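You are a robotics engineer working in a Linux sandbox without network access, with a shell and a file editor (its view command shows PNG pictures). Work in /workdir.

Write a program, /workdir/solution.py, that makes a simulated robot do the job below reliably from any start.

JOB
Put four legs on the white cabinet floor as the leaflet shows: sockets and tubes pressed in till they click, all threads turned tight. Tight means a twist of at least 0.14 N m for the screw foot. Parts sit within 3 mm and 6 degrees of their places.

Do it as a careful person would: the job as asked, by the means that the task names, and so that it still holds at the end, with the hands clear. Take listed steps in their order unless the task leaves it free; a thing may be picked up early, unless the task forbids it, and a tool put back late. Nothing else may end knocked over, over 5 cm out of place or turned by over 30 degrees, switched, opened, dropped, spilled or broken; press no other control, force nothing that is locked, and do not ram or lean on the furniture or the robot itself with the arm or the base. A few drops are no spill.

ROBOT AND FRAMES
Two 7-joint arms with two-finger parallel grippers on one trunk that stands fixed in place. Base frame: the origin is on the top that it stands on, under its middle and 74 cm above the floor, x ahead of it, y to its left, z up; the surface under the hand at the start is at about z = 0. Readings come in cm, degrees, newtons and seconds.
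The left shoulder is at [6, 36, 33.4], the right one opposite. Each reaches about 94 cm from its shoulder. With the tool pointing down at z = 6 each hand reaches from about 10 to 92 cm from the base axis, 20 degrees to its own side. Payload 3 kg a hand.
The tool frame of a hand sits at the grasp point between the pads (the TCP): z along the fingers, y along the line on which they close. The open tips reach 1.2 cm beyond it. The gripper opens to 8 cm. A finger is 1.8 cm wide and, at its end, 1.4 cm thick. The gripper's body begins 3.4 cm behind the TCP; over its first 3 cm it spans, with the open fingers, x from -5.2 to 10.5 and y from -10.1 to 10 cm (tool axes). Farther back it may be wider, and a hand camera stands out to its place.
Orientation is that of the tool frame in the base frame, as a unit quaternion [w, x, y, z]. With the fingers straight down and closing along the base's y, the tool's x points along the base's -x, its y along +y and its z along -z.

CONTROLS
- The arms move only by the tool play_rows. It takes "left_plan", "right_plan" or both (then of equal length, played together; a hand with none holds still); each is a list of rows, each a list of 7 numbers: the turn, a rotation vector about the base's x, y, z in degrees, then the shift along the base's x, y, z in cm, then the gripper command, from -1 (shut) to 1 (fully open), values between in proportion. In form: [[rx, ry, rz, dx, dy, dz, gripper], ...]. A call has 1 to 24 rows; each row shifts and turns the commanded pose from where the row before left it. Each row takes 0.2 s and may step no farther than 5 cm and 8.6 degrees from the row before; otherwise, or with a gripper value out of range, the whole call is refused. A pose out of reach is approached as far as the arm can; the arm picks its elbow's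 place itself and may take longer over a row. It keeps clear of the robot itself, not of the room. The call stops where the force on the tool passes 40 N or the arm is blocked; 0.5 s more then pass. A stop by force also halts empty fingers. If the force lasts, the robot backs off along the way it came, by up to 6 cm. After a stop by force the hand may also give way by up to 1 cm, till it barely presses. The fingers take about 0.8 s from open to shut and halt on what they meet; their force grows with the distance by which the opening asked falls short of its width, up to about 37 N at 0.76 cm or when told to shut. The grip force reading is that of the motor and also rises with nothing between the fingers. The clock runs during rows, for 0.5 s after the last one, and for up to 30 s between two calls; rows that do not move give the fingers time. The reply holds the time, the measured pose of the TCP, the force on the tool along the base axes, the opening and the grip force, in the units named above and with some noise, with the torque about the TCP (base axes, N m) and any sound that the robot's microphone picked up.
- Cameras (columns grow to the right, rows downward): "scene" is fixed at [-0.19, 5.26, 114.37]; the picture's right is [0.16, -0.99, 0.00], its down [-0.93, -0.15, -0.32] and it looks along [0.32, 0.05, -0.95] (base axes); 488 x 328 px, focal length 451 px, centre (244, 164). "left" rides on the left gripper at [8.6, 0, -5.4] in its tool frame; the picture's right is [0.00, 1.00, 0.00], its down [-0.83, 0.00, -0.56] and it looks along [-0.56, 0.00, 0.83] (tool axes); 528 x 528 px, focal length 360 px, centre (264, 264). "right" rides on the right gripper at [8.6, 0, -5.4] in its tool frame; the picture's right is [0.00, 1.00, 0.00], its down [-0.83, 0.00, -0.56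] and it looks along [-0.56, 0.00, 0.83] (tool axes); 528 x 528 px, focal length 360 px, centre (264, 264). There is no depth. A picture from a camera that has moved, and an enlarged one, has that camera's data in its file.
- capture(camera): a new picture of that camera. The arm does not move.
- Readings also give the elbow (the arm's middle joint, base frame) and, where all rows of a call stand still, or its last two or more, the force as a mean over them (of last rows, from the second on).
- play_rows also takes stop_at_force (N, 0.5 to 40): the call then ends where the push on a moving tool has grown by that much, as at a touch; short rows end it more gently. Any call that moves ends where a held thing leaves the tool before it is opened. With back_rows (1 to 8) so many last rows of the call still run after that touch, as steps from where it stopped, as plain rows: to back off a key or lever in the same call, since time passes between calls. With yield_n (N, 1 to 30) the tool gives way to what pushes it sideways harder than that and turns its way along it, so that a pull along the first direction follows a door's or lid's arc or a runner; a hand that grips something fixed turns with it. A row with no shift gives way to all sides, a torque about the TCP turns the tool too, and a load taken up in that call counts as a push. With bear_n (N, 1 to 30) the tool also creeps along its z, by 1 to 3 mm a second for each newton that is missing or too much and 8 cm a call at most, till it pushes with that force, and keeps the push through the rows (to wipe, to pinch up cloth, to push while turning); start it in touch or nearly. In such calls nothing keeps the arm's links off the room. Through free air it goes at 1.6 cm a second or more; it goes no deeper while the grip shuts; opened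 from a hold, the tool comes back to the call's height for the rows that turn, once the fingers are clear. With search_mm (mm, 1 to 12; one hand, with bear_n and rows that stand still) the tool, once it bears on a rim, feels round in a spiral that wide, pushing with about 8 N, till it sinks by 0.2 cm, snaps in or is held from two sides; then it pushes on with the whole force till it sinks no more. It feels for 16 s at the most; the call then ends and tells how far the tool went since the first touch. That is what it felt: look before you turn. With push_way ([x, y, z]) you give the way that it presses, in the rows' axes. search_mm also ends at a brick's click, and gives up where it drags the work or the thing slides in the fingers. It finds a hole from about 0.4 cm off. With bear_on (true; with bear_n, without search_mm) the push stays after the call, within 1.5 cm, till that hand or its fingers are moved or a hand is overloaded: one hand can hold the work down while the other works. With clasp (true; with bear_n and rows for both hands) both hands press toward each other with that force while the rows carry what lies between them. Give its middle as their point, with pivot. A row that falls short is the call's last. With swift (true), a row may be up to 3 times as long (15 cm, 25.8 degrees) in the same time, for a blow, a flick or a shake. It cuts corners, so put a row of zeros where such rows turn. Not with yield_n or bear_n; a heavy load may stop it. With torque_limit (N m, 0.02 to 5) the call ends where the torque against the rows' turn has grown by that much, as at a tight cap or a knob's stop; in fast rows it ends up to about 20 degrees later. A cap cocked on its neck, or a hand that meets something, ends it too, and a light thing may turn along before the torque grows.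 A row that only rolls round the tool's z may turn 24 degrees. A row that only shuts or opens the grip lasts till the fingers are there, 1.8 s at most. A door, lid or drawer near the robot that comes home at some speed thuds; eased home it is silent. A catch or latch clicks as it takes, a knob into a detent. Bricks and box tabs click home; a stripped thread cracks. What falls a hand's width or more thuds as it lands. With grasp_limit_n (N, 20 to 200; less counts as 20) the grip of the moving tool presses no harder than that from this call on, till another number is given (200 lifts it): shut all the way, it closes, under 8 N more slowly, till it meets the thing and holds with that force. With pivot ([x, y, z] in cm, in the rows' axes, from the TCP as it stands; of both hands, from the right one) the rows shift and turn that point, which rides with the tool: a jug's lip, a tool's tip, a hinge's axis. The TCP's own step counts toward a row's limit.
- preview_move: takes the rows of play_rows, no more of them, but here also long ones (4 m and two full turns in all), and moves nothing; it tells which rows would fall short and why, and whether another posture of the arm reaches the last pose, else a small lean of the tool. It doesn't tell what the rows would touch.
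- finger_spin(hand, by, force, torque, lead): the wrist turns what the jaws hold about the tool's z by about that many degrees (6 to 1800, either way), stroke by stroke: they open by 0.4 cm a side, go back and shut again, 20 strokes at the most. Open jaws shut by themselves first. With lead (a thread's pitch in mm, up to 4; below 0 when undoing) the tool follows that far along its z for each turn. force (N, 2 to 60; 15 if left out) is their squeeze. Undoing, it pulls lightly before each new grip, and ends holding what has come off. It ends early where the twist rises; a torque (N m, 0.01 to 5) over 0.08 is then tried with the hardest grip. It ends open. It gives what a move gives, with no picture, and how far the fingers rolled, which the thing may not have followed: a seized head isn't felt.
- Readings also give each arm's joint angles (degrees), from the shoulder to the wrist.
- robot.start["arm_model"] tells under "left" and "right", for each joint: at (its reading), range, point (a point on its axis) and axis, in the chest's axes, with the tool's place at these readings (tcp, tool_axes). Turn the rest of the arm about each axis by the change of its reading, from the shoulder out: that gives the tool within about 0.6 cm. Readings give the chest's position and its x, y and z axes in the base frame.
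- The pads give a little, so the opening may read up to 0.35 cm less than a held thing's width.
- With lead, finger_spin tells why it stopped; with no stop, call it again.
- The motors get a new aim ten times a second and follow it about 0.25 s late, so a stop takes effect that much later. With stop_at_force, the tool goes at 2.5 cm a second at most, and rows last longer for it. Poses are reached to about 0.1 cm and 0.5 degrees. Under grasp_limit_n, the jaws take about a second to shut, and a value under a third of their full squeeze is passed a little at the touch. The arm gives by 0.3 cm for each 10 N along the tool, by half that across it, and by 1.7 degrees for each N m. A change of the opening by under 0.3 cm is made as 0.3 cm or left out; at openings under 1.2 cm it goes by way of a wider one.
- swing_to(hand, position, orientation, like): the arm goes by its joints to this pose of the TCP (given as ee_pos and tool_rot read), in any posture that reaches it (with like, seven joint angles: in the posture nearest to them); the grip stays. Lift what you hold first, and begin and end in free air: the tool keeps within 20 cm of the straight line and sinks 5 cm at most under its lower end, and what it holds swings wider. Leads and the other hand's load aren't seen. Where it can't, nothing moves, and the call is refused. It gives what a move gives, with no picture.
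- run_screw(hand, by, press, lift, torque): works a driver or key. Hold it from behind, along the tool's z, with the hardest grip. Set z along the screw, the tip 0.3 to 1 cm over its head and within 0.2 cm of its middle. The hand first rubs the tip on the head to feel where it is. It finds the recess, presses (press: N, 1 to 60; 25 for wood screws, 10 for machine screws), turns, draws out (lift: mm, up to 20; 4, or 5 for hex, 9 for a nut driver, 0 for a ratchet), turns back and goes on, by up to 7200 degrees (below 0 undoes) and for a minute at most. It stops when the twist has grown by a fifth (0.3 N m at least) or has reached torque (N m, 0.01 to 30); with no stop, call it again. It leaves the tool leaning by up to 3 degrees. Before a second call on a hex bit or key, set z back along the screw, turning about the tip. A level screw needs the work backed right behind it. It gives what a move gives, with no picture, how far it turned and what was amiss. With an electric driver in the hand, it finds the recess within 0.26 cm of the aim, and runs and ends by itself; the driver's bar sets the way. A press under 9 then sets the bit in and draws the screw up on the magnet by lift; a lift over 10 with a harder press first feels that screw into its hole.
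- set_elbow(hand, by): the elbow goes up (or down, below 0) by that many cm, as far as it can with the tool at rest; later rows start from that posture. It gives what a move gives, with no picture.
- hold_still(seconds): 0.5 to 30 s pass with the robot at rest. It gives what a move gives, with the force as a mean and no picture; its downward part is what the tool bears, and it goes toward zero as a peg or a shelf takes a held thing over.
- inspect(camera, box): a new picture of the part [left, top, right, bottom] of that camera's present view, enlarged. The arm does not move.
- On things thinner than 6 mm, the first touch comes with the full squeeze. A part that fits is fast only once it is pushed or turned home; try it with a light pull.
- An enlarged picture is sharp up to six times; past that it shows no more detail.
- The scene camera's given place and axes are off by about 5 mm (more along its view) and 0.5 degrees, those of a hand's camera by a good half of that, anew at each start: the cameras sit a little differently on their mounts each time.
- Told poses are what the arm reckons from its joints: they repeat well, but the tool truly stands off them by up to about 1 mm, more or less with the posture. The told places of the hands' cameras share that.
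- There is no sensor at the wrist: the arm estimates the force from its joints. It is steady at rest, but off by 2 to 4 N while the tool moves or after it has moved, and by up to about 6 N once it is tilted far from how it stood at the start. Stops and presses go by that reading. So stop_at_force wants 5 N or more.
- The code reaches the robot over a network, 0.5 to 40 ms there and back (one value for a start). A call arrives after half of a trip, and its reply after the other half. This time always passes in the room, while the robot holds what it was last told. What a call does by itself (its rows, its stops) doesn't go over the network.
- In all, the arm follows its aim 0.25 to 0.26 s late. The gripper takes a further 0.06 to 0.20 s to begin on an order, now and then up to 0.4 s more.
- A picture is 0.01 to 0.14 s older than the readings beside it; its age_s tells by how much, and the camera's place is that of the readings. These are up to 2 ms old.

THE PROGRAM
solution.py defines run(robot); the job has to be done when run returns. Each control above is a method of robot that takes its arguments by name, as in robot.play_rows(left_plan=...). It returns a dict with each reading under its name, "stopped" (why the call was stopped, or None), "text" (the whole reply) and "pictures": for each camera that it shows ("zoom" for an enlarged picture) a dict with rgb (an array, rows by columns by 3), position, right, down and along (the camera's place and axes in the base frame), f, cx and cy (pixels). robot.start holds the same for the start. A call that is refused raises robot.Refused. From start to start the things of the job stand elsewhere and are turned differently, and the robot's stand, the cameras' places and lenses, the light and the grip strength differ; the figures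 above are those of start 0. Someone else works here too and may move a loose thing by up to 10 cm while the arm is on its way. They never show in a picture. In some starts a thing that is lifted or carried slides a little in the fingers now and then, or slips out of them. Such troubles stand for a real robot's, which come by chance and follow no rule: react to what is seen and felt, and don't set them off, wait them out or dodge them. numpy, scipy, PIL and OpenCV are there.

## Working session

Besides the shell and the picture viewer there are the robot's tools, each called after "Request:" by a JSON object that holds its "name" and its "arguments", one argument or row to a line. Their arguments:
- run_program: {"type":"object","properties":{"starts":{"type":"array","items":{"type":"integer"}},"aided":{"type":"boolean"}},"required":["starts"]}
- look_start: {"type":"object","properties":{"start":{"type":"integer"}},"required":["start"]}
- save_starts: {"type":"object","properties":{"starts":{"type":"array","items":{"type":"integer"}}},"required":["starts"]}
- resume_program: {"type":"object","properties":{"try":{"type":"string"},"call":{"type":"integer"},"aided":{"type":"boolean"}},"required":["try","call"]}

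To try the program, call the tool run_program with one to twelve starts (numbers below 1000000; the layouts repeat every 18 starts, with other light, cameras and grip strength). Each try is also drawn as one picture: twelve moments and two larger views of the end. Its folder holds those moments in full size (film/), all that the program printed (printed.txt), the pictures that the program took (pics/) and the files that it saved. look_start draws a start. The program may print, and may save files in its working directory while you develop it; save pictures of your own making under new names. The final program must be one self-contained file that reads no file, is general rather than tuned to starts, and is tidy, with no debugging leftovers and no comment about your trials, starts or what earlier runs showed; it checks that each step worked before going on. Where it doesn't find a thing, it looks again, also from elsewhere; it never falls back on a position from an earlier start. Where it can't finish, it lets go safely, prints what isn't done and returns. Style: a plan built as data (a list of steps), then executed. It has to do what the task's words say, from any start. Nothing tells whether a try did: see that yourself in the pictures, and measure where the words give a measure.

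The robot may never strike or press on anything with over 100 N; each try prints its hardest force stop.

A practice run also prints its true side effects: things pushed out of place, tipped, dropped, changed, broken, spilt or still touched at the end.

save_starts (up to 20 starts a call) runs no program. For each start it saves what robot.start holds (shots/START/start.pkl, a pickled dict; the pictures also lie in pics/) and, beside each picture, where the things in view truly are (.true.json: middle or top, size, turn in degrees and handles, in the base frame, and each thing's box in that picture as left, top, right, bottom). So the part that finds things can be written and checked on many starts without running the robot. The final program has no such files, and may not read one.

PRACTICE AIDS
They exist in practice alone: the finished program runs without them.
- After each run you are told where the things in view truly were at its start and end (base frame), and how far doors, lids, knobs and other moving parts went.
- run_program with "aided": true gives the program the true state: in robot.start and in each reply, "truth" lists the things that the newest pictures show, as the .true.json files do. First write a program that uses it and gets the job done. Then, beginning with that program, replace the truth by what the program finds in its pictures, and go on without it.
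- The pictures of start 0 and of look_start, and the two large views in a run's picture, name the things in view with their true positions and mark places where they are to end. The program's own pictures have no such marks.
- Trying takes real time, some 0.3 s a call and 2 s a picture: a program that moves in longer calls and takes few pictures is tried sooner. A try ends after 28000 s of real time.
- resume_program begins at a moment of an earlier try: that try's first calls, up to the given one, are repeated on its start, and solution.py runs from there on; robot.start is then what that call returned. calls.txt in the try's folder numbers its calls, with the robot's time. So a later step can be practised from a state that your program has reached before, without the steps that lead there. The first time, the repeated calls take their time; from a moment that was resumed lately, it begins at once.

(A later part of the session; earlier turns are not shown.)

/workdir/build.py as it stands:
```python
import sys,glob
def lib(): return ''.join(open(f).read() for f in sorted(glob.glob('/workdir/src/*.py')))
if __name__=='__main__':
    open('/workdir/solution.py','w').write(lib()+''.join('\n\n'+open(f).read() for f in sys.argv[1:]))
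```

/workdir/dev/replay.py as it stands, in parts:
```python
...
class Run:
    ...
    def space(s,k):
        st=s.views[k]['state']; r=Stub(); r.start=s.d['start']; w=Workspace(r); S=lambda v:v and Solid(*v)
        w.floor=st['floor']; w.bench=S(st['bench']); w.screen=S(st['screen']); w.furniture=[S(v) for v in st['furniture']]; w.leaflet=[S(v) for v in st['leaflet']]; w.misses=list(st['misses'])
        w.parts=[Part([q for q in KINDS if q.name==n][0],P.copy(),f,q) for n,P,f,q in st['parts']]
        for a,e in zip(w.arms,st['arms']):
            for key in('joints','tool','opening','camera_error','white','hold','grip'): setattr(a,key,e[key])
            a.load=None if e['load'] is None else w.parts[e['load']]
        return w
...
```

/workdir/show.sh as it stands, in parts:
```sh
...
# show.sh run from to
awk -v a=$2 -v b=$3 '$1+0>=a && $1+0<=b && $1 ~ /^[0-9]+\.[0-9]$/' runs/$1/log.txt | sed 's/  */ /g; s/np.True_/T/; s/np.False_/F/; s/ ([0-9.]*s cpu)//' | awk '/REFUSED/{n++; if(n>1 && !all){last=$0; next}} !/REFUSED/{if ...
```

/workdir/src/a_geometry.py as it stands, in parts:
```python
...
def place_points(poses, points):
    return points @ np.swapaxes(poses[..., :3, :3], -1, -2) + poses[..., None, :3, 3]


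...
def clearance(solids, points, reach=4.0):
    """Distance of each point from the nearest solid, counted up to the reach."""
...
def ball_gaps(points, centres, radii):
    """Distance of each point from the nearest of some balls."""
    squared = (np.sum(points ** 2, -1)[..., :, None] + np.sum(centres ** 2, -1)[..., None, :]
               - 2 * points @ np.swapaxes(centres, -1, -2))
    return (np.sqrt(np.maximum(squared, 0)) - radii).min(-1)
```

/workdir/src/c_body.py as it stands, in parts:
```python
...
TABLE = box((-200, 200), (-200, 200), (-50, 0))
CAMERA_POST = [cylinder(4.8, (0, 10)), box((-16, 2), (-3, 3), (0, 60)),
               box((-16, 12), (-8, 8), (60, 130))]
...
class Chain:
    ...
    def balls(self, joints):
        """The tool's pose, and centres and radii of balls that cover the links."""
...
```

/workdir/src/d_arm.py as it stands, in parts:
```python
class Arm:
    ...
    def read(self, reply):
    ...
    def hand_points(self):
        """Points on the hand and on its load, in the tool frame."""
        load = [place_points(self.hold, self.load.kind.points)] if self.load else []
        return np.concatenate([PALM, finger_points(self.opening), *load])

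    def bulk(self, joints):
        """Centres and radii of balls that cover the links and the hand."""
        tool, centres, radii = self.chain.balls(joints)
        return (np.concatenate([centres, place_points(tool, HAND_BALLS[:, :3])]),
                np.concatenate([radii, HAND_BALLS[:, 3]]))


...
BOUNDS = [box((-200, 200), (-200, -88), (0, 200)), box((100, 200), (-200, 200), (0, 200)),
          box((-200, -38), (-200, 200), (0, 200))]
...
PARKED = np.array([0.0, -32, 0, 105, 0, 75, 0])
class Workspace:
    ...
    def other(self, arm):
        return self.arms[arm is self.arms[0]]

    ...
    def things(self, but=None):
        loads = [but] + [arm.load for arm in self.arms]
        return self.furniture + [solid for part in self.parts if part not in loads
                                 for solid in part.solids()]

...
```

```bash
cd /workdir && cat > t.py <<'E'
exec(open('dev/replay.py').read())
def brk(w,a,q):
    q=np.array(q,float); tool,c,r=a.chain.balls(q); hand=place_points(tool,a.hand_points()); o=w.other(a); ob=o.bulk(PARKED); mv,sz=c[8:],r[8:]
    out={}
    for n,S in dict(table=[TABLE],post=CAMERA_POST,own=a.base,oth=o.base,things=w.things(),scr=[w.screen]+BOUNDS).items():
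        g=clearance(S,mv,30)-sz; out['L'+n]='%.1f@%d'%(g.min(),g.argmin()+8); out['H'+n]='%.1f'%clearance(S,hand,30).min()
    out['Loa']='%.1f'%(ball_gaps(mv,*ob)-sz).min(); out['Hoa']='%.1f'%ball_gaps(hand,*ob).min()
    out['Hcol']='%.1f'%ball_gaps(hand,c[:17],r[:17]).min(); out['Hfore']='%.1f'%ball_gaps(hand,c[17:26],r[17:26]).min()
    out['Wcol']='%.1f'%(ball_gaps(c[26:],c[:17],r[:17])-r[26:]).min(); out['Fcol']='%.1f'%(ball_gaps(c[21:26],c[:12],r[:12])-r[21:26]).min()
    print(q,tool[:3,3],{k:v for k,v in out.items() if float(v.split('@')[0])<8})
for name,k,ai,qs in (('024_start7',29,1,[[70,49,-94,161,47,73,-42],[62,34,-109,166,53,95,-42],[57,25,-118,168,55,105,-42]]),
   ('024_start2',53,1,[[-46,58,129,167,150,-22,57],[-53,62,125,167,152,-19,55],[-2,23,77,164,-52,117,-20],[2,16,73,167,-59,131,-20],[31,-72,-2,166,96,41,-54],[29,-83,-4,169,107,36,-59],[23,-65,-54,116,81,150,-7]]),
   ('024_start3',56,0,[[47,67,51,103,-72,144,-1],[48,63,49,104,-70,141,0],[49,58,48,106,-68,138,2]]),('024_start0',34,1,[[-110,17,80,163,-120,-21,66],[-68,21,68,148,-116,3,29]])):
    r=Run(name); w=r.space(k); print(name)
    for q in qs: brk(w,w.arms[ai],q)
E
python t.py; grep REFUSED runs/024_start3/log.txt | sed 's/  */ /g' | head -12; grep REFUSED runs/024_start7/log.txt | sed 's/  */ /g' | head -14;  grep REFUSED runs/024_start5/log.txt | sed 's/  */ /g'; ls runs/024_start3/film
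```

```text
024_start7
[ 70.  49. -94. 161.  47.  73. -42.] [ 25.02 -50.89  12.28] {'Lpost': '7.9@14', 'Hthings': '5.5', 'Hfore': '6.8'}
[  62.   34. -109.  166.   53.   95.  -42.] [ 24.07 -43.5   15.84] {'Hthings': '6.5', 'Hcol': '3.1', 'Hfore': '5.5', 'Wcol': '7.0'}
[  57.   25. -118.  168.   55.  105.  -42.] [ 25.17 -42.38  20.03] {'Hown': '5.7', 'Hthings': '7.3', 'Hcol': '0.7', 'Hfore': '4.9', 'Wcol': '6.5'}
024_start2
[-46.  58. 129. 167. 150. -22.  57.] [ 3.54 -9.39 24.27] {'Hpost': '2.9', 'Hcol': '7.2', 'Wcol': '1.0'}
[-53.  62. 125. 167. 152. -19.  55.] [ 6.28 -8.23 25.36] {'Hpost': '2.5', 'Hcol': '7.9', 'Wcol': '0.6'}
[ -2.  23.  77. 164. -52. 117. -20.] [ 22.77 -27.85  20.61] {'Lpost': '3.3@29', 'Hcol': '2.7', 'Hfore': '5.5', 'Wcol': '3.5', 'Fcol': '2.0'}
[  2.  16.  73. 167. -59. 131. -20.] [ 26.26 -28.59  27.87] {'Lpost': '6.3@17', 'Hcol': '2.1', 'Hfore': '4.6', 'Wcol': '1.5', 'Fcol': '-0.2'}
[ 31. -72.  -2. 166.  96.  41. -54.] [ 31.17 -14.13  56.02] {}
[ 29. -83.  -4. 169. 107.  36. -59.] [ 30.18 -19.46  59.63] {}
[ 23. -65. -54. 116.  81. 150.  -7.] [  4.15 -54.47  74.82] {'Lscr': '4.8@28', 'Hfore': '1.9'}
024_start3
[ 47.  67.  51. 103. -72. 144.  -1.] [21.7  -3.7  10.91] {'Ltable': '4.0@29', 'Htable': '3.5', 'Lpost': '2.6@24', 'Hpost': '3.2', 'Loth': '2.9@29', 'Lthings': '5.7@32', 'Hthings': '-0.2', 'Loa': '5.4', 'Hfore': '2.5'}
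[ 48.  63.  49. 104. -70. 141.   0.] [22.16 -3.84 11.94] {'Ltable': '5.5@29', 'Htable': '4.5', 'Lpost': '2.6@24', 'Hpost': '3.8', 'Loth': '2.7@29', 'Lthings': '6.4@32', 'Hthings': '0.8', 'Loa': '5.0', 'Hfore': '3.0'}
[ 49.  58.  48. 106. -68. 138.   2.] [22.02 -4.17 13.77] {'Htable': '6.3', 'Lpost': '2.2@24', 'Hpost': '4.1', 'Loth': '2.8@29', 'Hthings': '2.6', 'Loa': '3.4', 'Hfore': '3.5'}
024_start0
[-110.   17.   80.  163. -120.  -21.   66.] [ 36.02 -31.34  16.5 ] {'Wcol': '4.0', 'Fcol': '2.5'}
[ -68.   21.   68.  148. -116.    3.   29.] [ 47.5  -23.04  14.6 ] {'Hthings': '6.6'}
 499.9 REFUSED [ 47. 67. 51. 103. -72. 144. -1.] [ 49. 58. 48. 106. -68. 138. 2.]
 499.9 REFUSED [ 47. 67. 51. 103. -72. 144. -1.] [ 48. 60. 48. 106. -69. 140. 1.]
 499.9 REFUSED [ 47. 67. 51. 103. -72. 144. -1.] [ 48. 62. 49. 105. -70. 141. 1.]
 499.9 REFUSED [ 48. 63. 49. 104. -70. 141. -0.] [ 49. 58. 48. 106. -68. 138. 2.]
 499.9 REFUSED [ 48. 63. 49. 104. -70. 141. -0.] [ 49. 59. 48. 106. -69. 139. 2.]
 499.9 REFUSED [ 48. 63. 49. 104. -70. 141. -0.] [ 48. 60. 48. 105. -69. 140. 1.]
 499.9 REFUSED [ 48. 63. 49. 104. -70. 141. -0.] [ 48. 61. 49. 105. -70. 140. 1.]
 499.9 REFUSED [ 48. 63. 49. 104. -70. 141. -0.] [ 48. 62. 49. 105. -70. 140. 1.]
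 499.9 REFUSED [ 48. 63. 49. 104. -70. 141. -0.] [ 48. 62. 49. 105. -70. 141. 0.]
 499.9 REFUSED [ 48. 63. 49. 104. -70. 141. -0.] [ 48. 63. 49. 104. -70. 141. 0.]
 499.9 REFUSED [ 48. 63. 49. 104. -70. 141. -0.] [ 48. 63. 49. 104. -70. 141. 0.]
 499.9 REFUSED [ 48. 63. 49. 104. -70. 141. -0.] [ 58. 57. 35. 98. -67. 153. 5.]
 196.9 REFUSED [ 70. 49. -94. 161. 47. 73. -42.] [ 57. 25. -118. 168. 55. 105. -42.]
 196.9 REFUSED [ 70. 49. -94. 161. 47. 73. -42.] [ 60. 31. -112. 166. 53. 97. -42.]
 196.9 REFUSED [ 63. 36. -107. 165. 52. 91. -42.] [ 57. 25. -118. 168. 55. 105. -42.]
 196.9 REFUSED [ 63. 36. -107. 165. 52. 91. -42.] [ 59. 28. -115. 167. 54. 101. -42.]
 196.9 REFUSED [ 63. 36. -107. 165. 52. 91. -42.] [ 60. 30. -113. 166. 54. 98. -42.]
 196.9 REFUSED [ 63. 36. -107. 165. 52. 91. -42.] [ 61. 32. -111. 166. 53. 96. -42.]
 196.9 REFUSED [ 62. 34. -109. 166. 53. 95. -42.] [ 57. 25. -118. 168. 55. 105. -42.]
 196.9 REFUSED [ 62. 34. -109. 166. 53. 95. -42.] [ 58. 27. -116. 167. 55. 102. -42.]
 196.9 REFUSED [ 62. 34. -109. 166. 53. 95. -42.] [ 59. 29. -114. 167. 54. 100. -42.]
 196.9 REFUSED [ 62. 34. -109. 166. 53. 95. -42.] [ 60. 30. -113. 166. 54. 98. -42.]
 196.9 REFUSED [ 62. 34. -109. 166. 53. 95. -42.] [ 60. 32. -112. 166. 53. 97. -42.]
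 196.9 REFUSED [ 62. 34. -109. 166. 53. 95. -42.] [ 61. 32. -111. 166. 53. 96. -42.]
 196.9 REFUSED [ 62. 34. -109. 166. 53. 95. -42.] [ 61. 33. -110. 166. 53. 95. -42.]
 196.9 REFUSED [ 62. 34. -109. 166. 53. 95. -42.] [ 61. 33. -110. 166. 53. 95. -42.]
 206.4 REFUSED [ 73. 71. -92. 161. 75. 99. -22.] [123. -59. -93. 158. -65. 67. 61.]
 206.4 REFUSED [ 73. 71. -92. 161. 75. 99. -22.] [110. -26. -92. 159. -30. 75. 40.]
 206.4 REFUSED [ 73. 71. -92. 161. 75. 99. -22.] [100. 1. -92. 159. -1. 82. 23.]
 206.4 REFUSED [ 91. 23. -92. 160. 23. 87. 9.] [123. -59. -93. 158. -65. 67. 61.]
 206.4 REFUSED [ 91. 23. -92. 160. 23. 87. 9.] [115. -38. -92. 159. -43. 72. 48.]
 206.4 REFUSED [ 91. 23. -92. 160. 23. 87. 9.] [108. -21. -92. 159. -25. 76. 37.]
 206.4 REFUSED [ 91. 23. -92. 160. 23. 87. 9.] [103. -8. -92. 159. -10. 80. 28.]
 206.4 REFUSED [ 99. 4. -91. 160. 2. 82. 21.] [123. -59. -93. 158. -65. 67. 61.]
 206.4 REFUSED [ 99. 4. -91. 160. 2. 82. 21.] [117. -43. -92. 159. -48. 71. 51.]
 206.4 REFUSED [ 99. 4. -91. 160. 2. 82. 21.] [112. -30. -92. 159. -34. 74. 43.]
00_0s.png
01_37s.png
02_70s.png
03_143s.png
04_202s.png
05_278s.png
06_392s.png
07_541s.png
08_764s.png
09_1005s.png
10_1194s.png
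11_1395s.png
```

```bash
cd /workdir && for s in 1 5 6 7 9; do echo "== $s"; grep -B3 "SETBACK" runs/024_start$s/log.txt | grep -v "REFUSED\|^--" | sed 's/  */ /g; s/np.True_/T/; s/np.False_/F/; s/ ([0-9.]*s cpu)//' | awk '{a[NR]=$0} /SETBACK/&&!/turned right down|refused the way/{for(i=NR-2;i<=NR;i++)print a[i]}' | cut -c1-190; done; sed -n '311,318p' runs/024_start2/calls.txt
```

```text
== 1
 142.8 pick_up left socket [ 19.53 -22.55 2.91] t15 q0.95 fit c1.6 w3.9 z1.4 s0.0 p30 slant16 o6.1
 152.6 pick_up -> o3.72
 152.6 SETBACK in carry : the socket slipped out of the fingers view 24 call 109
 366.2 look_at_load -> v56 moved 1.67 hold [-1.18 0.01 0.48] axis [ 0.55 0. -0.84] q0.65 err [-0.62 -0.1 0.48] tilt 13.1/3
 368.6 look_at_load -> v57 moved 1.35 hold [-1.59 -0.04 0.13] axis [ 0.73 0. -0.68] q0.56 err [-0.21 -0.11 0.43] tilt 13.7/11
 368.6 SETBACK in carry : the socket cannot be put down as it is held view 57 call 259
1526.5 pick_up right foot [ 59.62 -32.98 1.89] t64 q0.67 fit c2.6 w5.1 z1.5 s0.0 p-30 slant34 o7.3
1536.5 pick_up -> o5.06
1536.5 SETBACK in carry : the foot slipped out of the fingers view 165 call 819
== 5
 226.5 next_grasp -> left socket [ 18.55 -27.62 2.84] t21 q0.68 fit c5.0 w3.9 z1.8 s-0.0 p-30 slant9 o6.1
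 241.8 recognise -> (T, [32, 33], 'socket [ 18.35 -27.43 2.87] t20 q0.79', 'err [-0.05 0.17 0.07] tilt 19.9/20', 'last 0.79')
 249.0 SETBACK in recognise : the socket was not recognised from close by view 34 call 174
 306.4 recognise -> (T, [45, 46, 47], 'socket [ 18.39 -27.4 2.87] t20 q0.54', 'err [-0.01 0.2 0.07] tilt 19.8/20', 'last 0.18')
 306.4 pick_up left socket [ 18.39 -27.4 2.87] t20 q0.54 fit c4.5 w3.9 z1.8 s-0.0 p-30 slant10 o6.1
 317.5 SETBACK in pick_up : the fingers did not close on the socket as planned view 47 call 225
 513.6 recognise -> (T, [74, 75, 76], 'tube [22.69 43.17 3.23] t91 q0.47', 'err [ 0.09 -0.03 0.03] tilt 91.0/90', 'last 0.45')
 513.6 pick_up right tube [22.69 43.17 3.23] t91 q0.47 fit c5.8 w3.4 z2.0 s-0.0 p60 slant31 o5.6
 524.0 SETBACK in pick_up : the fingers did not close on the tube as planned view 76 call 372
 585.0 recognise -> (T, [87, 88, 89], 'tube [22.67 43.19 3.2 ] t90 q0.54', 'err [ 0.07 -0.01 -0. ] tilt 90.4/90', 'last 0.45')
 585.0 pick_up right tube [22.67 43.19 3.2 ] t90 q0.54 fit c8.4 w3.4 z2.0 s-0.0 p60 slant30 o5.6
 596.0 SETBACK in pick_up : the fingers did not close on the tube as planned view 89 call 424
1580.1 check_legs 
1592.1 final [41.35 -9.64 4.66] [0.16 0.29 0.83] q0.94
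1592.1 SETBACK in check_legs : the socket of the far right leg was not seen to sit right view 168 call 822
== 6
 364.6 fit_part ======== tube [-7.5 11.5 0. ] call 239
 364.6 next_grasp -> right tube [ 43.81 -34.13 3.31] t92 q0.78 fit c5.4 w3.4 z3.1 s0.0 p75 slant23 o4.4
 373.6 SETBACK in recognise : a foot no longer lies where it was seen view 48 call 247
== 7
 317.3 recognise -> (T, [47, 48, 49], 'socket [ 19.3 -41.31 3.64] t2 q0.92', 'err [-0.1 -0.01 0.04] tilt 1.8/0', 'last 1.06')
 317.3 pick_up left socket [ 19.3 -41.31 3.64] t2 q0.92 fit c5.2 w3.9 z1.8 s-0.0 p45 slant47 o6.1
 328.5 SETBACK in pick_up : the fingers did not close on the socket as planned view 49 call 235
== 9
 232.8 recognise -> (T, [32, 33, 34], 'socket [ 20.21 -27.03 2.92] t13 q0.82', 'err [-0.09 -0.03 0.02] tilt 12.9/14', 'last 0.94')
 232.8 pick_up left socket [ 20.21 -27.03 2.92] t13 q0.82 fit c2.4 w3.9 z1.4 s0.0 p30 slant17 o6.1
 243.3 SETBACK in pick_up : the fingers did not close on the socket as planned view 34 call 167
311 507.4 s play_rows
312 508.3 s play_rows
313 509.0 s play_rows
314 509.7 s play_rows
315 510.5 s play_rows
316 511.2 s play_rows
317 514.9 s play_rows
318 517.7 s swing_to
```

```bash
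cd /workdir && wc -l src/*.py dev/*.py && cat build.py ed.py show.sh && cat src/a_geometry.py src/b_kit.py
```

```text
   180 src/a_geometry.py
    94 src/b_kit.py
   156 src/c_body.py
   295 src/d_arm.py
   224 src/e_sight.py
   250 src/f_parts.py
   190 src/g_grasps.py
   178 src/h_looking.py
   257 src/i_skills.py
    79 src/j_plan.py
    41 dev/base0.py
    55 dev/collect.py
    60 dev/data.py
    18 dev/fake.py
    13 dev/fold.py
    68 dev/kin0.py
    27 dev/pic.py
    27 dev/replay.py
     2 dev/short.py
    99 dev/trace.py
    12 dev/wall.py
  2325 total
import sys,glob
def lib(): return ''.join(open(f).read() for f in sorted(glob.glob('/workdir/src/*.py')))
if __name__=='__main__':
    open('/workdir/solution.py','w').write(lib()+''.join('\n\n'+open(f).read() for f in sys.argv[1:]))
def sub(f,a,b,n=1):
    f='/workdir/'+(f if '/' in f else 'src/'+f); s=open(f).read(); assert s.count(a)>=1,(f,a); open(f,'w').write(s.replace(a,b,n))
def between(f,a,b,new):
    f='/workdir/'+(f if '/' in f else 'src/'+f); s=open(f).read(); i=s.index(a); j=s.index(b,i) if b else len(s); open(f,'w').write(s[:i]+new+s[j:])
#!/bin/bash
# show.sh run from to
awk -v a=$2 -v b=$3 '$1+0>=a && $1+0<=b && $1 ~ /^[0-9]+\.[0-9]$/' runs/$1/log.txt | sed 's/  */ /g; s/np.True_/T/; s/np.False_/F/; s/ ([0-9.]*s cpu)//' | awk '/REFUSED/{n++; if(n>1 && !all){last=$0; next}} !/REFUSED/{if(n>1)print "   ...",n,last; n=0} {print}' | cut -c1-${4:-200}
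"""Put four legs (socket, tube, screw foot) on the white cabinet floor.

The hand cameras find the floor by its holes and the loose parts by their outlines. Every
grasp and every path is planned against that picture of the table, and every step is checked
by sight, sound or touch before the next one begins.

Lengths are in cm and angles in degrees. A pose is a 4 x 4 matrix in the base frame.
"""
import functools
import itertools
from dataclasses import dataclass, field

import cv2
import numpy as np
from scipy.optimize import least_squares
from scipy.sparse.csgraph import dijkstra
from scipy.spatial.distance import cdist
from scipy.spatial.transform import Rotation


class Setback(Exception):
    """A step did not work out; it may be tried again after a fresh look."""


# --------------------------------------------------------------------------------------------
# Geometry
# --------------------------------------------------------------------------------------------

X, Y, UP = np.eye(3)
TOOL_DOWN = np.diag([-1.0, 1.0, -1.0])


def unit(vectors):
    return vectors / np.maximum(np.linalg.norm(vectors, axis=-1, keepdims=True), 1e-9)


def turn(axis, degrees):
    """Rotation matrices about a unit axis, one for each angle."""
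    angle = np.radians(degrees)[..., None, None]
    cross = np.cross(np.eye(3), axis)
    return np.eye(3) + np.sin(angle) * cross + (1 - np.cos(angle)) * (cross @ cross)


def pose(position=(0, 0, 0), rotation=np.eye(3)):
    position = np.asarray(position, float)
    result = np.zeros(np.broadcast_shapes(position.shape[:-1], rotation.shape[:-2]) + (4, 4))
    result[..., :3, :3], result[..., :3, 3], result[..., 3, 3] = rotation, position, 1
    return result


def nudge(six):
    """The pose given by a shift (cm) and a rotation vector (radians)."""
    return pose(six[:3], Rotation.from_rotvec(six[3:]).as_matrix())


def shifted(poses, shift):
    return pose(poses[..., :3, 3] + shift, poses[..., :3, :3])


def place_points(poses, points):
    return points @ np.swapaxes(poses[..., :3, :3], -1, -2) + poses[..., None, :3, 3]


def difference(start, end):
    """Shift (cm) and rotation vector (degrees) that lead from one pose to another."""
    rotation = end[..., :3, :3] @ np.swapaxes(start[..., :3, :3], -1, -2)
    return (end[..., :3, 3] - start[..., :3, 3],
            Rotation.from_matrix(rotation).as_rotvec(degrees=True))


def angle_between(a, b):
    return np.degrees(np.arccos(np.clip(np.sum(unit(a) * unit(b), axis=-1), -1, 1)))


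def tilt_of(poses):
    return angle_between(poses[..., :3, 2], UP)


def frame_from(first, second):
    """The rotation whose x is the first direction and whose y lies toward the second."""
    x = unit(first)
    z = unit(np.cross(x, second))
    return np.stack(np.broadcast_arrays(x, np.cross(z, x), z), axis=-1)


def tool_rotation(yaw=0.0, pitch=0.0, roll=0.0):
    """Fingers down, then leaning; at a positive pitch the camera's side of the hand is up."""
    return turn(UP, yaw) @ turn(X, roll) @ turn(Y, pitch) @ TOOL_DOWN


class Solid:
    """A box with rounded upright edges; fully rounded, it is a cylinder."""

    def __init__(self, where, half, rounding=0.0):
        self.pose, self.half, self.rounding = where, np.asarray(half, float), rounding
        reach = np.abs(where[:3, :3]) @ self.half
        self.low, self.high = where[:3, 3] - reach, where[:3, 3] + reach

    def moved(self, by):
        return Solid(by @ self.pose, self.half, self.rounding)

    def distance(self, points):
        x, y, z = (np.abs((points - self.pose[:3, 3]) @ self.pose[:3, :3]) - self.half).T
        x, y = x + self.rounding, y + self.rounding
        side = (np.hypot(np.maximum(x, 0), np.maximum(y, 0))
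                + np.minimum(np.maximum(x, y), 0) - self.rounding)
        return (np.hypot(np.maximum(side, 0), np.maximum(z, 0))
                + np.minimum(np.maximum(side, z), 0)).T

    def blocks(self, points, eye):
        """Whether the solid stands between each point and an eye."""
        start = self.pose[:3, :3].T @ (points - self.pose[:3, 3]).T
        way = self.pose[:3, :3].T @ (eye - points).T + 1e-9
        middles, spans = -start / way, np.abs((self.half[:, None] - 0.03) / way)
        enter, leave = (middles - spans).max(0, initial=0), (middles + spans).min(0, initial=1)
        nearest = np.clip(-np.sum(start[:2] * way[:2], 0) / np.sum(way[:2] ** 2, 0), enter, leave)
        radius = np.hypot(*self.half[:2] - self.rounding) + self.rounding - 0.03
        return (enter < leave) & (np.hypot(*start[:2] + nearest * way[:2]) < radius)

    def outline(self, spacing):
        """Points round the cross-section and their outward normals, in the solid's frame."""
        inner = self.half[:2] - self.rounding
        count = max(2, round(self.rounding * np.pi / 2 / spacing))
        corner = (np.arange(count) + 0.5) * 90 / count
        points, normals = [], []
        for quarter, sign in enumerate(([1, 1], [-1, 1], [-1, -1], [1, -1])):
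            arc = turn(UP, 90 * quarter + corner)[:, :2, 0]
            if self.rounding:
                points.append(inner * sign + self.rounding * arc)
                normals.append(arc)
            out, along = turn(UP, 90.0 * quarter)[:2, :2].T
            steps = int(np.ceil(2 * inner[1 - quarter % 2] / spacing))
            offsets = ((np.arange(steps) + 0.5) * 2 / max(steps, 1) - 1) * inner[1 - quarter % 2]
            points.append(out * self.half[:2] + offsets[:, None] * along)
            normals.append(np.tile(out, (steps, 1)))
        return [np.pad(np.concatenate(rows), ((0, 0), (0, 1))) for rows in (points, normals)]

    def rims(self, spacing=0.5):
        """Points round both end faces: enough to span the solid."""
        ring = (self.outline(spacing)[0] if self.rounding else
                np.array([[1, 1, 0], [1, -1, 0], [-1, 1, 0], [-1, -1, 0]]) * self.half)
        return place_points(self.pose, np.concatenate([ring + UP * self.half, ring - UP * self.half]))

    def skin(self, spacing):
        """Points all over the surface of a plain box."""
        steps = [np.linspace(-1, 1, int(np.ceil(2 * h / spacing)) + 1) for h in self.half]
        grid = np.array(list(itertools.product(*steps)))
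        return place_points(self.pose, grid[np.abs(grid).max(1) == 1] * self.half)


def box(xs, ys, zs, rounding=0.0):
    spans = np.array([xs, ys, zs], float)
    return Solid(pose(spans.mean(1)), np.abs(spans[:, 1] - spans[:, 0]) / 2, rounding)


def cylinder(radius, zs, x=0.0, y=0.0):
    return box((x - radius, x + radius), (y - radius, y + radius), zs, radius)


def clearance(solids, points, reach=4.0):
    """Distance of each point from the nearest solid, counted up to the reach."""
    flat = points.reshape(-1, 3)
    gaps = np.full(len(flat), float(reach))
    x, y, z = np.ascontiguousarray(flat.T)
    low, high = flat.min(0) - reach, flat.max(0) + reach
    for solid in solids:
        if (solid.low > high).any() or (solid.high < low).any():
            continue
        (x0, y0, z0), (x1, y1, z1) = solid.low - reach, solid.high + reach
        near = np.flatnonzero((x > x0) & (x < x1) & (y > y0) & (y < y1) & (z > z0) & (z < z1))
        gaps[near] = np.minimum(gaps[near], solid.distance(flat[near]))
    return gaps.reshape(points.shape[:-1])


def ball_gaps(points, centres, radii):
    """Distance of each point from the nearest of some balls."""
    squared = (np.sum(points ** 2, -1)[..., :, None] + np.sum(centres ** 2, -1)[..., None, :]
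               - 2 * points @ np.swapaxes(centres, -1, -2))
    return (np.sqrt(np.maximum(squared, 0)) - radii).min(-1)



# --------------------------------------------------------------------------------------------
# The kit
# --------------------------------------------------------------------------------------------

EDGE_SPACING = 0.3


@dataclass(eq=False)
class Kind:
    """The shape of a part. Its origin is its middle; z points up once it is fitted."""
    name: str
    solids: list
    mouths: list = field(default_factory=list)      # (radius, z) of rims round its hollows
    ribs: list = field(default_factory=list)        # in the fingers' way, but hard to see
    grips: list = field(default_factory=list)       # (width, z, cost) where the pads may hold it
    rests: tuple = ()       # tilts about its x at which it lies still on a flat top
    round: bool = True      # it fits at any turn about its z; else at two, half a turn apart
    seat: float = 0.0       # height of its middle over the floor's top when it is home
    entry: float = 0.0      # it meets the mouth of its place this far above home
    loose: float = 0.0      # and slides in without force until this far above home
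    push: float = 0.0       # N with which the hand bears on it as it goes in

    def __post_init__(self):
        self.points = np.concatenate([solid.rims(1.0) for solid in self.solids])
        self.edges = [edges_of(solid) for solid in self.solids]
        self.edges += [edges_of(cylinder(radius, (z - 0.01, z)))[:, -1:] for radius, z in self.mouths]


def edges_of(solid):
    """Rings round a solid from end to end, as points and the normals of its side there."""
    ring, normals = solid.outline(EDGE_SPACING)
    heights = np.linspace(-1, 1, int(2 * solid.half[2] / EDGE_SPACING) + 2) * solid.half[2]
    order = np.argsort(np.arctan2(ring[:, 1], ring[:, 0]))
    points = ring[order] + heights[:, None, None] * UP + solid.pose[:3, 3]
    return np.stack(np.broadcast_arrays(points, normals[order]))


def socket_rib(angle):
    slope = pose((2.2, 0, 0), turn(Y, 50.0))
    return box((-1.1, 1.1), (-0.15, 0.15), (-0.4, 0.4)).moved(pose(rotation=turn(UP, angle)) @ slope)


SOCKET = Kind('socket',
              [box((-4.13, 4.13), (-2.63, 2.63), (-1.05, -0.59), 0.8), cylinder(1.95, (-0.59, 2.02)),
               cylinder(0.46, (-2.07, -1.07), x=3.2), cylinder(0.46, (-2.07, -1.07), x=-3.2)],
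              mouths=[(1.52, 2.02)], ribs=[socket_rib(a) for a in (25.0, -25.0, 155.0, -155.0)],
              grips=[(3.9, 0.9, 0), (3.9, 1.4, 0.4), (3.9, 1.8, 1.5)],
              rests=(0, 25, 104, 180), round=False,
              seat=1.07, entry=1.0, loose=0.12, push=30)
TUBE = Kind('tube', [cylinder(1.72, (-1.9, 4.12)), cylinder(1.5, (-4.04, -1.9))],
            mouths=[(1.05, 4.13)], grips=[(3.4, z, abs(z - 1) / 5) for z in (-1, 0, 1, 2, 3.1)] + [(3.0, -3.2, 1)],
            rests=(0, 90, 180), seat=5.0, entry=2.25, loose=0.12, push=30)
FOOT = Kind('foot', [cylinder(2.51, (0.8, 2.2)), cylinder(1.0, (-2.22, 0.8))],
            mouths=[(1.98, 2.28)], grips=[(5.1, 1.5, 0), (2.0, -0.7, 0.3), (2.0, -1.4, 0.8)],
            rests=(0, 64, 90, 180), seat=8.42, entry=3.0, loose=1.2, push=9)
KINDS = (SOCKET, TUBE, FOOT)
THREAD_PITCH = 0.3
TIGHTENING_TORQUE = 0.35    # N m: over the 0.14 asked for by more than the reading's doubt

LEAFLET = Kind('leaflet', [
    box((-0.1, 0.1), (-21, 21), (-28.2, 0)).moved(pose((0, 0, 26.5), turn(Y, lean)))
    for lean in (20.0, -20.0)] + [box((-9.7, 9.7), (-21, 21), (-0.1, 0.2))])

# The floor's frame has its origin in the middle of its top face.
FLOOR_HEIGHT = 3.3
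LEGS = {'far right': np.array([7.5, -11.5, 0]), 'far left': np.array([7.5, 11.5, 0]),
        'near left': np.array([-7.5, 11.5, 0]), 'near right': np.array([-7.5, -11.5, 0])}
LEG_PLACES = np.array(list(LEGS.values()))
HOLES = np.concatenate([LEG_PLACES - 3.2 * X, LEG_PLACES + 3.2 * X])
HOLE_RADIUS = 0.48
FLOOR = box((-13.2, 13.2), (-16.5, 16.5), (-9, 0))
BOARD = box((-14.7, 18.3), (-43, 43), (-9, -1.8))
HOLDERS = [box((x - length / 2, x + length / 2), (y - width / 2, y + width / 2), (-1.8, top))
           for x, length, width, top in ((-5.7, 9, 4.2, -0.5), (4.3, 4.6, 4.6, -0.6), (13, 4.2, 4.2, 0.2))
           for y in (-35, -24.5, 24.5, 35)]
BRACKETS = [box((x * 10.2, x * 14.2), (y * 13.5, y * 17.5), (-1.8, -0.7))
            for x in (-1, 1) for y in (-1, 1)]


@dataclass(eq=False)
class Part:
    kind: Kind
    pose: np.ndarray
    fitted: bool = False    # it stands in its place on the floor
    quality: float = 0.0    # how well the pictures bear out its pose

    @property
    def middle(self):
        return self.pose[:3, 3]

    def solids(self):
        return [solid.moved(self.pose) for solid in self.kind.solids + self.kind.ribs]
```

```bash
cd /workdir && cat src/c_body.py
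```

```text
# --------------------------------------------------------------------------------------------
# The robot's body
# --------------------------------------------------------------------------------------------

TABLE = box((-200, 200), (-200, 200), (-50, 0))
CAMERA_POST = [cylinder(4.8, (0, 10)), box((-16, 2), (-3, 3), (0, 60)),
               box((-16, 12), (-8, 8), (60, 130))]
CAMERA_MOUNT = pose((8.6, 0, -5.4), np.array([Y, unit(np.array([-0.827, 0, -0.562])),
                                              unit(np.array([-0.562, 0, 0.827]))]).T)
PALM = np.concatenate([
    box((-2.1, 2.1), (-10.1, 10.1), (-11, -3.4)).skin(2.3),
    box((-5.2, -2.9), (-1.7, 1.7), (-8.3, -4.5)).skin(2.0),
    box((-1.5, 1.5), (-1.2, 1.2), (-2.4, 0)).moved(CAMERA_MOUNT).skin(1.6),
    np.linspace((3, 0, -9), (8, 0, -7), 4)])
FINGERTIP = np.array([(x * (0.9 if z < 1.1 else 0.55), y, z) for x in (-1, -0.5, 0, 0.5, 1)
                      for y in (0, 0.7, 1.4) for z in (1.2, 0.85, 0.15, -0.6)])
FINGER_SHANK = np.array([(x, y, z) for x in (-1.1, 0, 1.1) for y, z in (
    (1.8, -1.4), (2.4, -2.4), (2.4, -3.3), (1.1, -1.5), (0.9, -2.4))])
HAND_OUTLINE = np.concatenate([PALM[::3], np.linspace((0, -5.4, 1), (0, 5.4, 1), 5)])
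HAND_BALLS = np.array([(0, y, -7, 4.2) for y in np.linspace(-7.5, 7.5, 5)]
                      + [(0, y, -1, 2.6) for y in np.linspace(-4.5, 4.5, 4)]
                      + [(-3.5, 0, -6.4, 3), (5, 0, -8, 2.5), (9.2, 0, -6.6, 2.5)])
PAD_MIDDLE = 0.3            # how far the pads' middle lies beyond the TCP
EMPTY_OPENING = 1.4         # no part is as thin as this


def finger_solids(opening):
    return [solid for side in (-1, 1) for solid in (
        box((-0.95, 0.95), side * (opening / 2 + np.array([0, 1.5])), (-0.7, 1.25)),
        box((-1.15, 1.15), side * (opening / 2 + np.array([0.6, 2.0])), (-1.6, -0.6)),
        box((-1.2, 1.2), side * (opening / 2 + np.array([0.9, 2.6])), (-3.5, -1.6)))]


def finger_points(opening):
    """Points on both fingers in the tool frame, for one opening or for many."""
    finger = np.concatenate([FINGERTIP, FINGER_SHANK]) + np.multiply.outer(opening, Y / 2)[..., None, :]
    return np.concatenate([finger, finger * [1, -1, 1]], axis=-2)


def base_solids(shoulder):
    """The fixed foot of an arm."""
    solids = [cylinder(7.5, (0, 6)), cylinder(6.6, (6, 14)), box((-15.5, 1), (-9.6, 9.6), (0, 1.5)),
              box((-15.5, 0), (-8.4, 8.4), (0, 5)), box((-15.5, 0), (-7.2, 7.2), (0, 11))]
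    return [solid.moved(pose(shoulder * [1, 1, 0])) for solid in solids]


class Chain:
    """Kinematics and bulk of one arm."""

    COLUMN, UPPER_ARM, FOREARM, WRIST = slice(0, 8), slice(8, 17), slice(17, 26), slice(26, None)

    def __init__(self, model, chest):
        self.low, self.high = np.array(model['range']).T
        self.axes, self.points = unit(np.array(model['axis'])), np.array(model['point']) + chest
        rotation = Rotation.from_matrix(np.array(model['tool_axes']).T).as_matrix()
        self.tool = pose(np.array(model['tcp']) + chest, rotation)
        self.tool, self.points, axes = self.forward(-np.array(model['at']))
        self.axes = np.round(axes)
        self.shoulder = self.points[1]
        self.side = np.sign(self.shoulder[1])

    def forward(self, joints):
        """The tool's pose, and a point on each joint's axis with that axis."""
        rotation, shift, points, axes = np.eye(3), np.zeros(joints.shape[:-1] + (3,)), [], []
        for index, (point, axis) in enumerate(zip(self.points, self.axes)):
            points.append(rotation @ point + shift)
            rotation = rotation @ turn(axis, joints[..., index])
            axes.append(rotation @ axis)
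            shift = points[-1] - rotation @ point
        return pose(shift, rotation) @ self.tool, np.stack(points, -2), np.stack(axes, -2)

    def margin(self, joints):
        return np.minimum(joints - self.low, self.high - joints)

    def postures(self, tools, step=8.0, least_margin=5.0):
        """Joint angles that reach each tool pose, and the index of the pose that each reaches.

        With the last joint given, the wrist's place fixes the elbow's angle, and the forearm
        has to stand at a right angle to the sixth axis: that leaves four closed-form answers.
        """
        spins = np.arange(self.low[6] + least_margin + 1, self.high[6] - least_margin, step)
        which, last = (grid.ravel() for grid in np.meshgrid(np.arange(len(tools)), spins))
        hand = tools[which] @ np.linalg.inv(self.tool)
        link6 = hand[:, :3, :3] @ turn(self.axes[6], -last)
        flange = place_points(hand, self.points[6:])[:, 0]
        span = flange + link6 @ (self.points[5] - self.points[6]) - self.shoulder
        upper, lower = self.points[3] - self.shoulder, self.points[5] - self.points[3]
        cosine = ((np.sum(span ** 2, 1) - upper @ upper - lower @ lower)
                  / (2 * np.linalg.norm(upper) * np.linalg.norm(lower)))
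        elbow = np.degrees(np.arccos(np.clip(cosine, -1, 1))) + angle_between(upper, lower)
        bend = turn(self.axes[3], elbow)
        rest_span, rest_forearm = upper + bend @ lower, bend @ UP
        sixth = link6 @ self.axes[5]
        frame = frame_from(span, sixth)
        along = np.sum(unit(rest_span) * rest_forearm, 1)
        across = -along * np.sum(sixth * frame[..., 0], 1) / np.sum(sixth * frame[..., 1], 1)
        aside = 1 - along ** 2 - across ** 2
        found = []
        for sign, lean in itertools.product((1, -1), repeat=2):
            local = np.stack([along, across, sign * np.sqrt(np.maximum(aside, 0))], 1)
            forearm = np.einsum('nij,nj->ni', frame, local)
            arm = frame_from(span, forearm) @ np.swapaxes(frame_from(rest_span, rest_forearm), 1, 2)
            wrist = np.swapaxes(arm @ bend, 1, 2) @ link6
            joints = np.degrees(np.stack([
                np.arctan2(lean * arm[:, 1, 2], lean * arm[:, 0, 2]),
                lean * np.arccos(np.clip(arm[:, 2, 2], -1, 1)),
                np.arctan2(lean * arm[:, 2, 1], -lean * arm[:, 2, 0]), np.zeros(len(arm)),
                np.arctan2(-wrist[:, 0, 1], wrist[:, 1, 1]),
                np.arctan2(-wrist[:, 2, 0], wrist[:, 2, 2]), np.zeros(len(arm))], 1)) * self.axes.sum(1)
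            joints[:, 3], joints[:, 6] = elbow, last
            good = (np.abs(cosine) < 1) & (aside > 0) & (self.margin(joints).min(1) > least_margin)
            found.append((joints[good], which[good]))
        return [np.concatenate(column) for column in zip(*found)]

    def jacobian(self, joints):
        tool, points, axes = self.forward(joints)
        levers = np.cross(axes, tool[..., None, :3, 3] - points) / 40
        return tool, np.swapaxes(np.concatenate([levers, axes], -1), -1, -2)

    def follow(self, joints, goals, steps=6):
        """The postures that straight rows lead through, and how far they end from the goals."""
        start = self.forward(joints)[0]
        shift, rotation = difference(start, goals)
        path = []
        for share in np.minimum(np.arange(1, steps + 2) / steps, 1):
            turned = Rotation.from_rotvec(share * rotation, degrees=True).as_matrix()
            tool, jacobian = self.jacobian(joints)
            to_go = difference(tool, pose(start[:, :3, 3] + share * shift, turned @ start[:, :3, :3]))
            error = np.concatenate([to_go[0] / 40, np.radians(to_go[1])], 1)[..., None]
            flipped = np.swapaxes(jacobian, 1, 2)
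            change = flipped @ np.linalg.solve(jacobian @ flipped + 1e-4 * np.eye(6), error)
            joints = joints + np.degrees(change[..., 0])
            path.append(joints)
        return np.stack(path, 1), np.linalg.norm(difference(self.forward(joints)[0], goals)[0], axis=1)

    def balls(self, joints):
        """The tool's pose, and centres and radii of balls that cover the links."""
        tool, points, axes = self.forward(joints)
        shoulder, upper_end, elbow, wrist = (points[..., i, :] for i in (1, 2, 3, 5))
        forearm = axes[..., 4, :] * self.axes[4, 2]
        plate = -self.side * axes[..., 5, :] * self.axes[5, 1]
        tcp, sideways, ahead = (tool[..., :3, i] for i in (3, 1, 2))
        links = [
            (shoulder - 18 * UP, shoulder - 5 * UP, 5.8, 4),
            (shoulder - 7 * axes[..., 1, :], shoulder + 7 * axes[..., 1, :], 6.2, 4),
            (0.8 * shoulder + 0.2 * upper_end, 0.25 * shoulder + 0.75 * upper_end, 6.3, 5),
            (elbow - 5.5 * axes[..., 3, :], elbow + 5.5 * axes[..., 3, :], 6.2, 4),
            (wrist - 33 * forearm, wrist - 22 * forearm, 6.2, 3),
            (wrist - 19 * forearm + 3 * plate, wrist - 4 * forearm + 8 * plate, 5.0, 6),
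            (wrist - plate, wrist + 7.5 * plate, 5.6, 3),
            (tcp - 24.5 * ahead, tcp - 13 * ahead, 4.9, 4),
            (tcp - 12.5 * ahead - 7.5 * sideways, tcp - 12.5 * ahead + 7.5 * sideways, 2.4, 6)]
        centres = np.concatenate([np.linspace(a, b, count, axis=-2) for a, b, _, count in links], -2)
        return tool, centres, np.repeat([link[2] for link in links], [link[3] for link in links])
```

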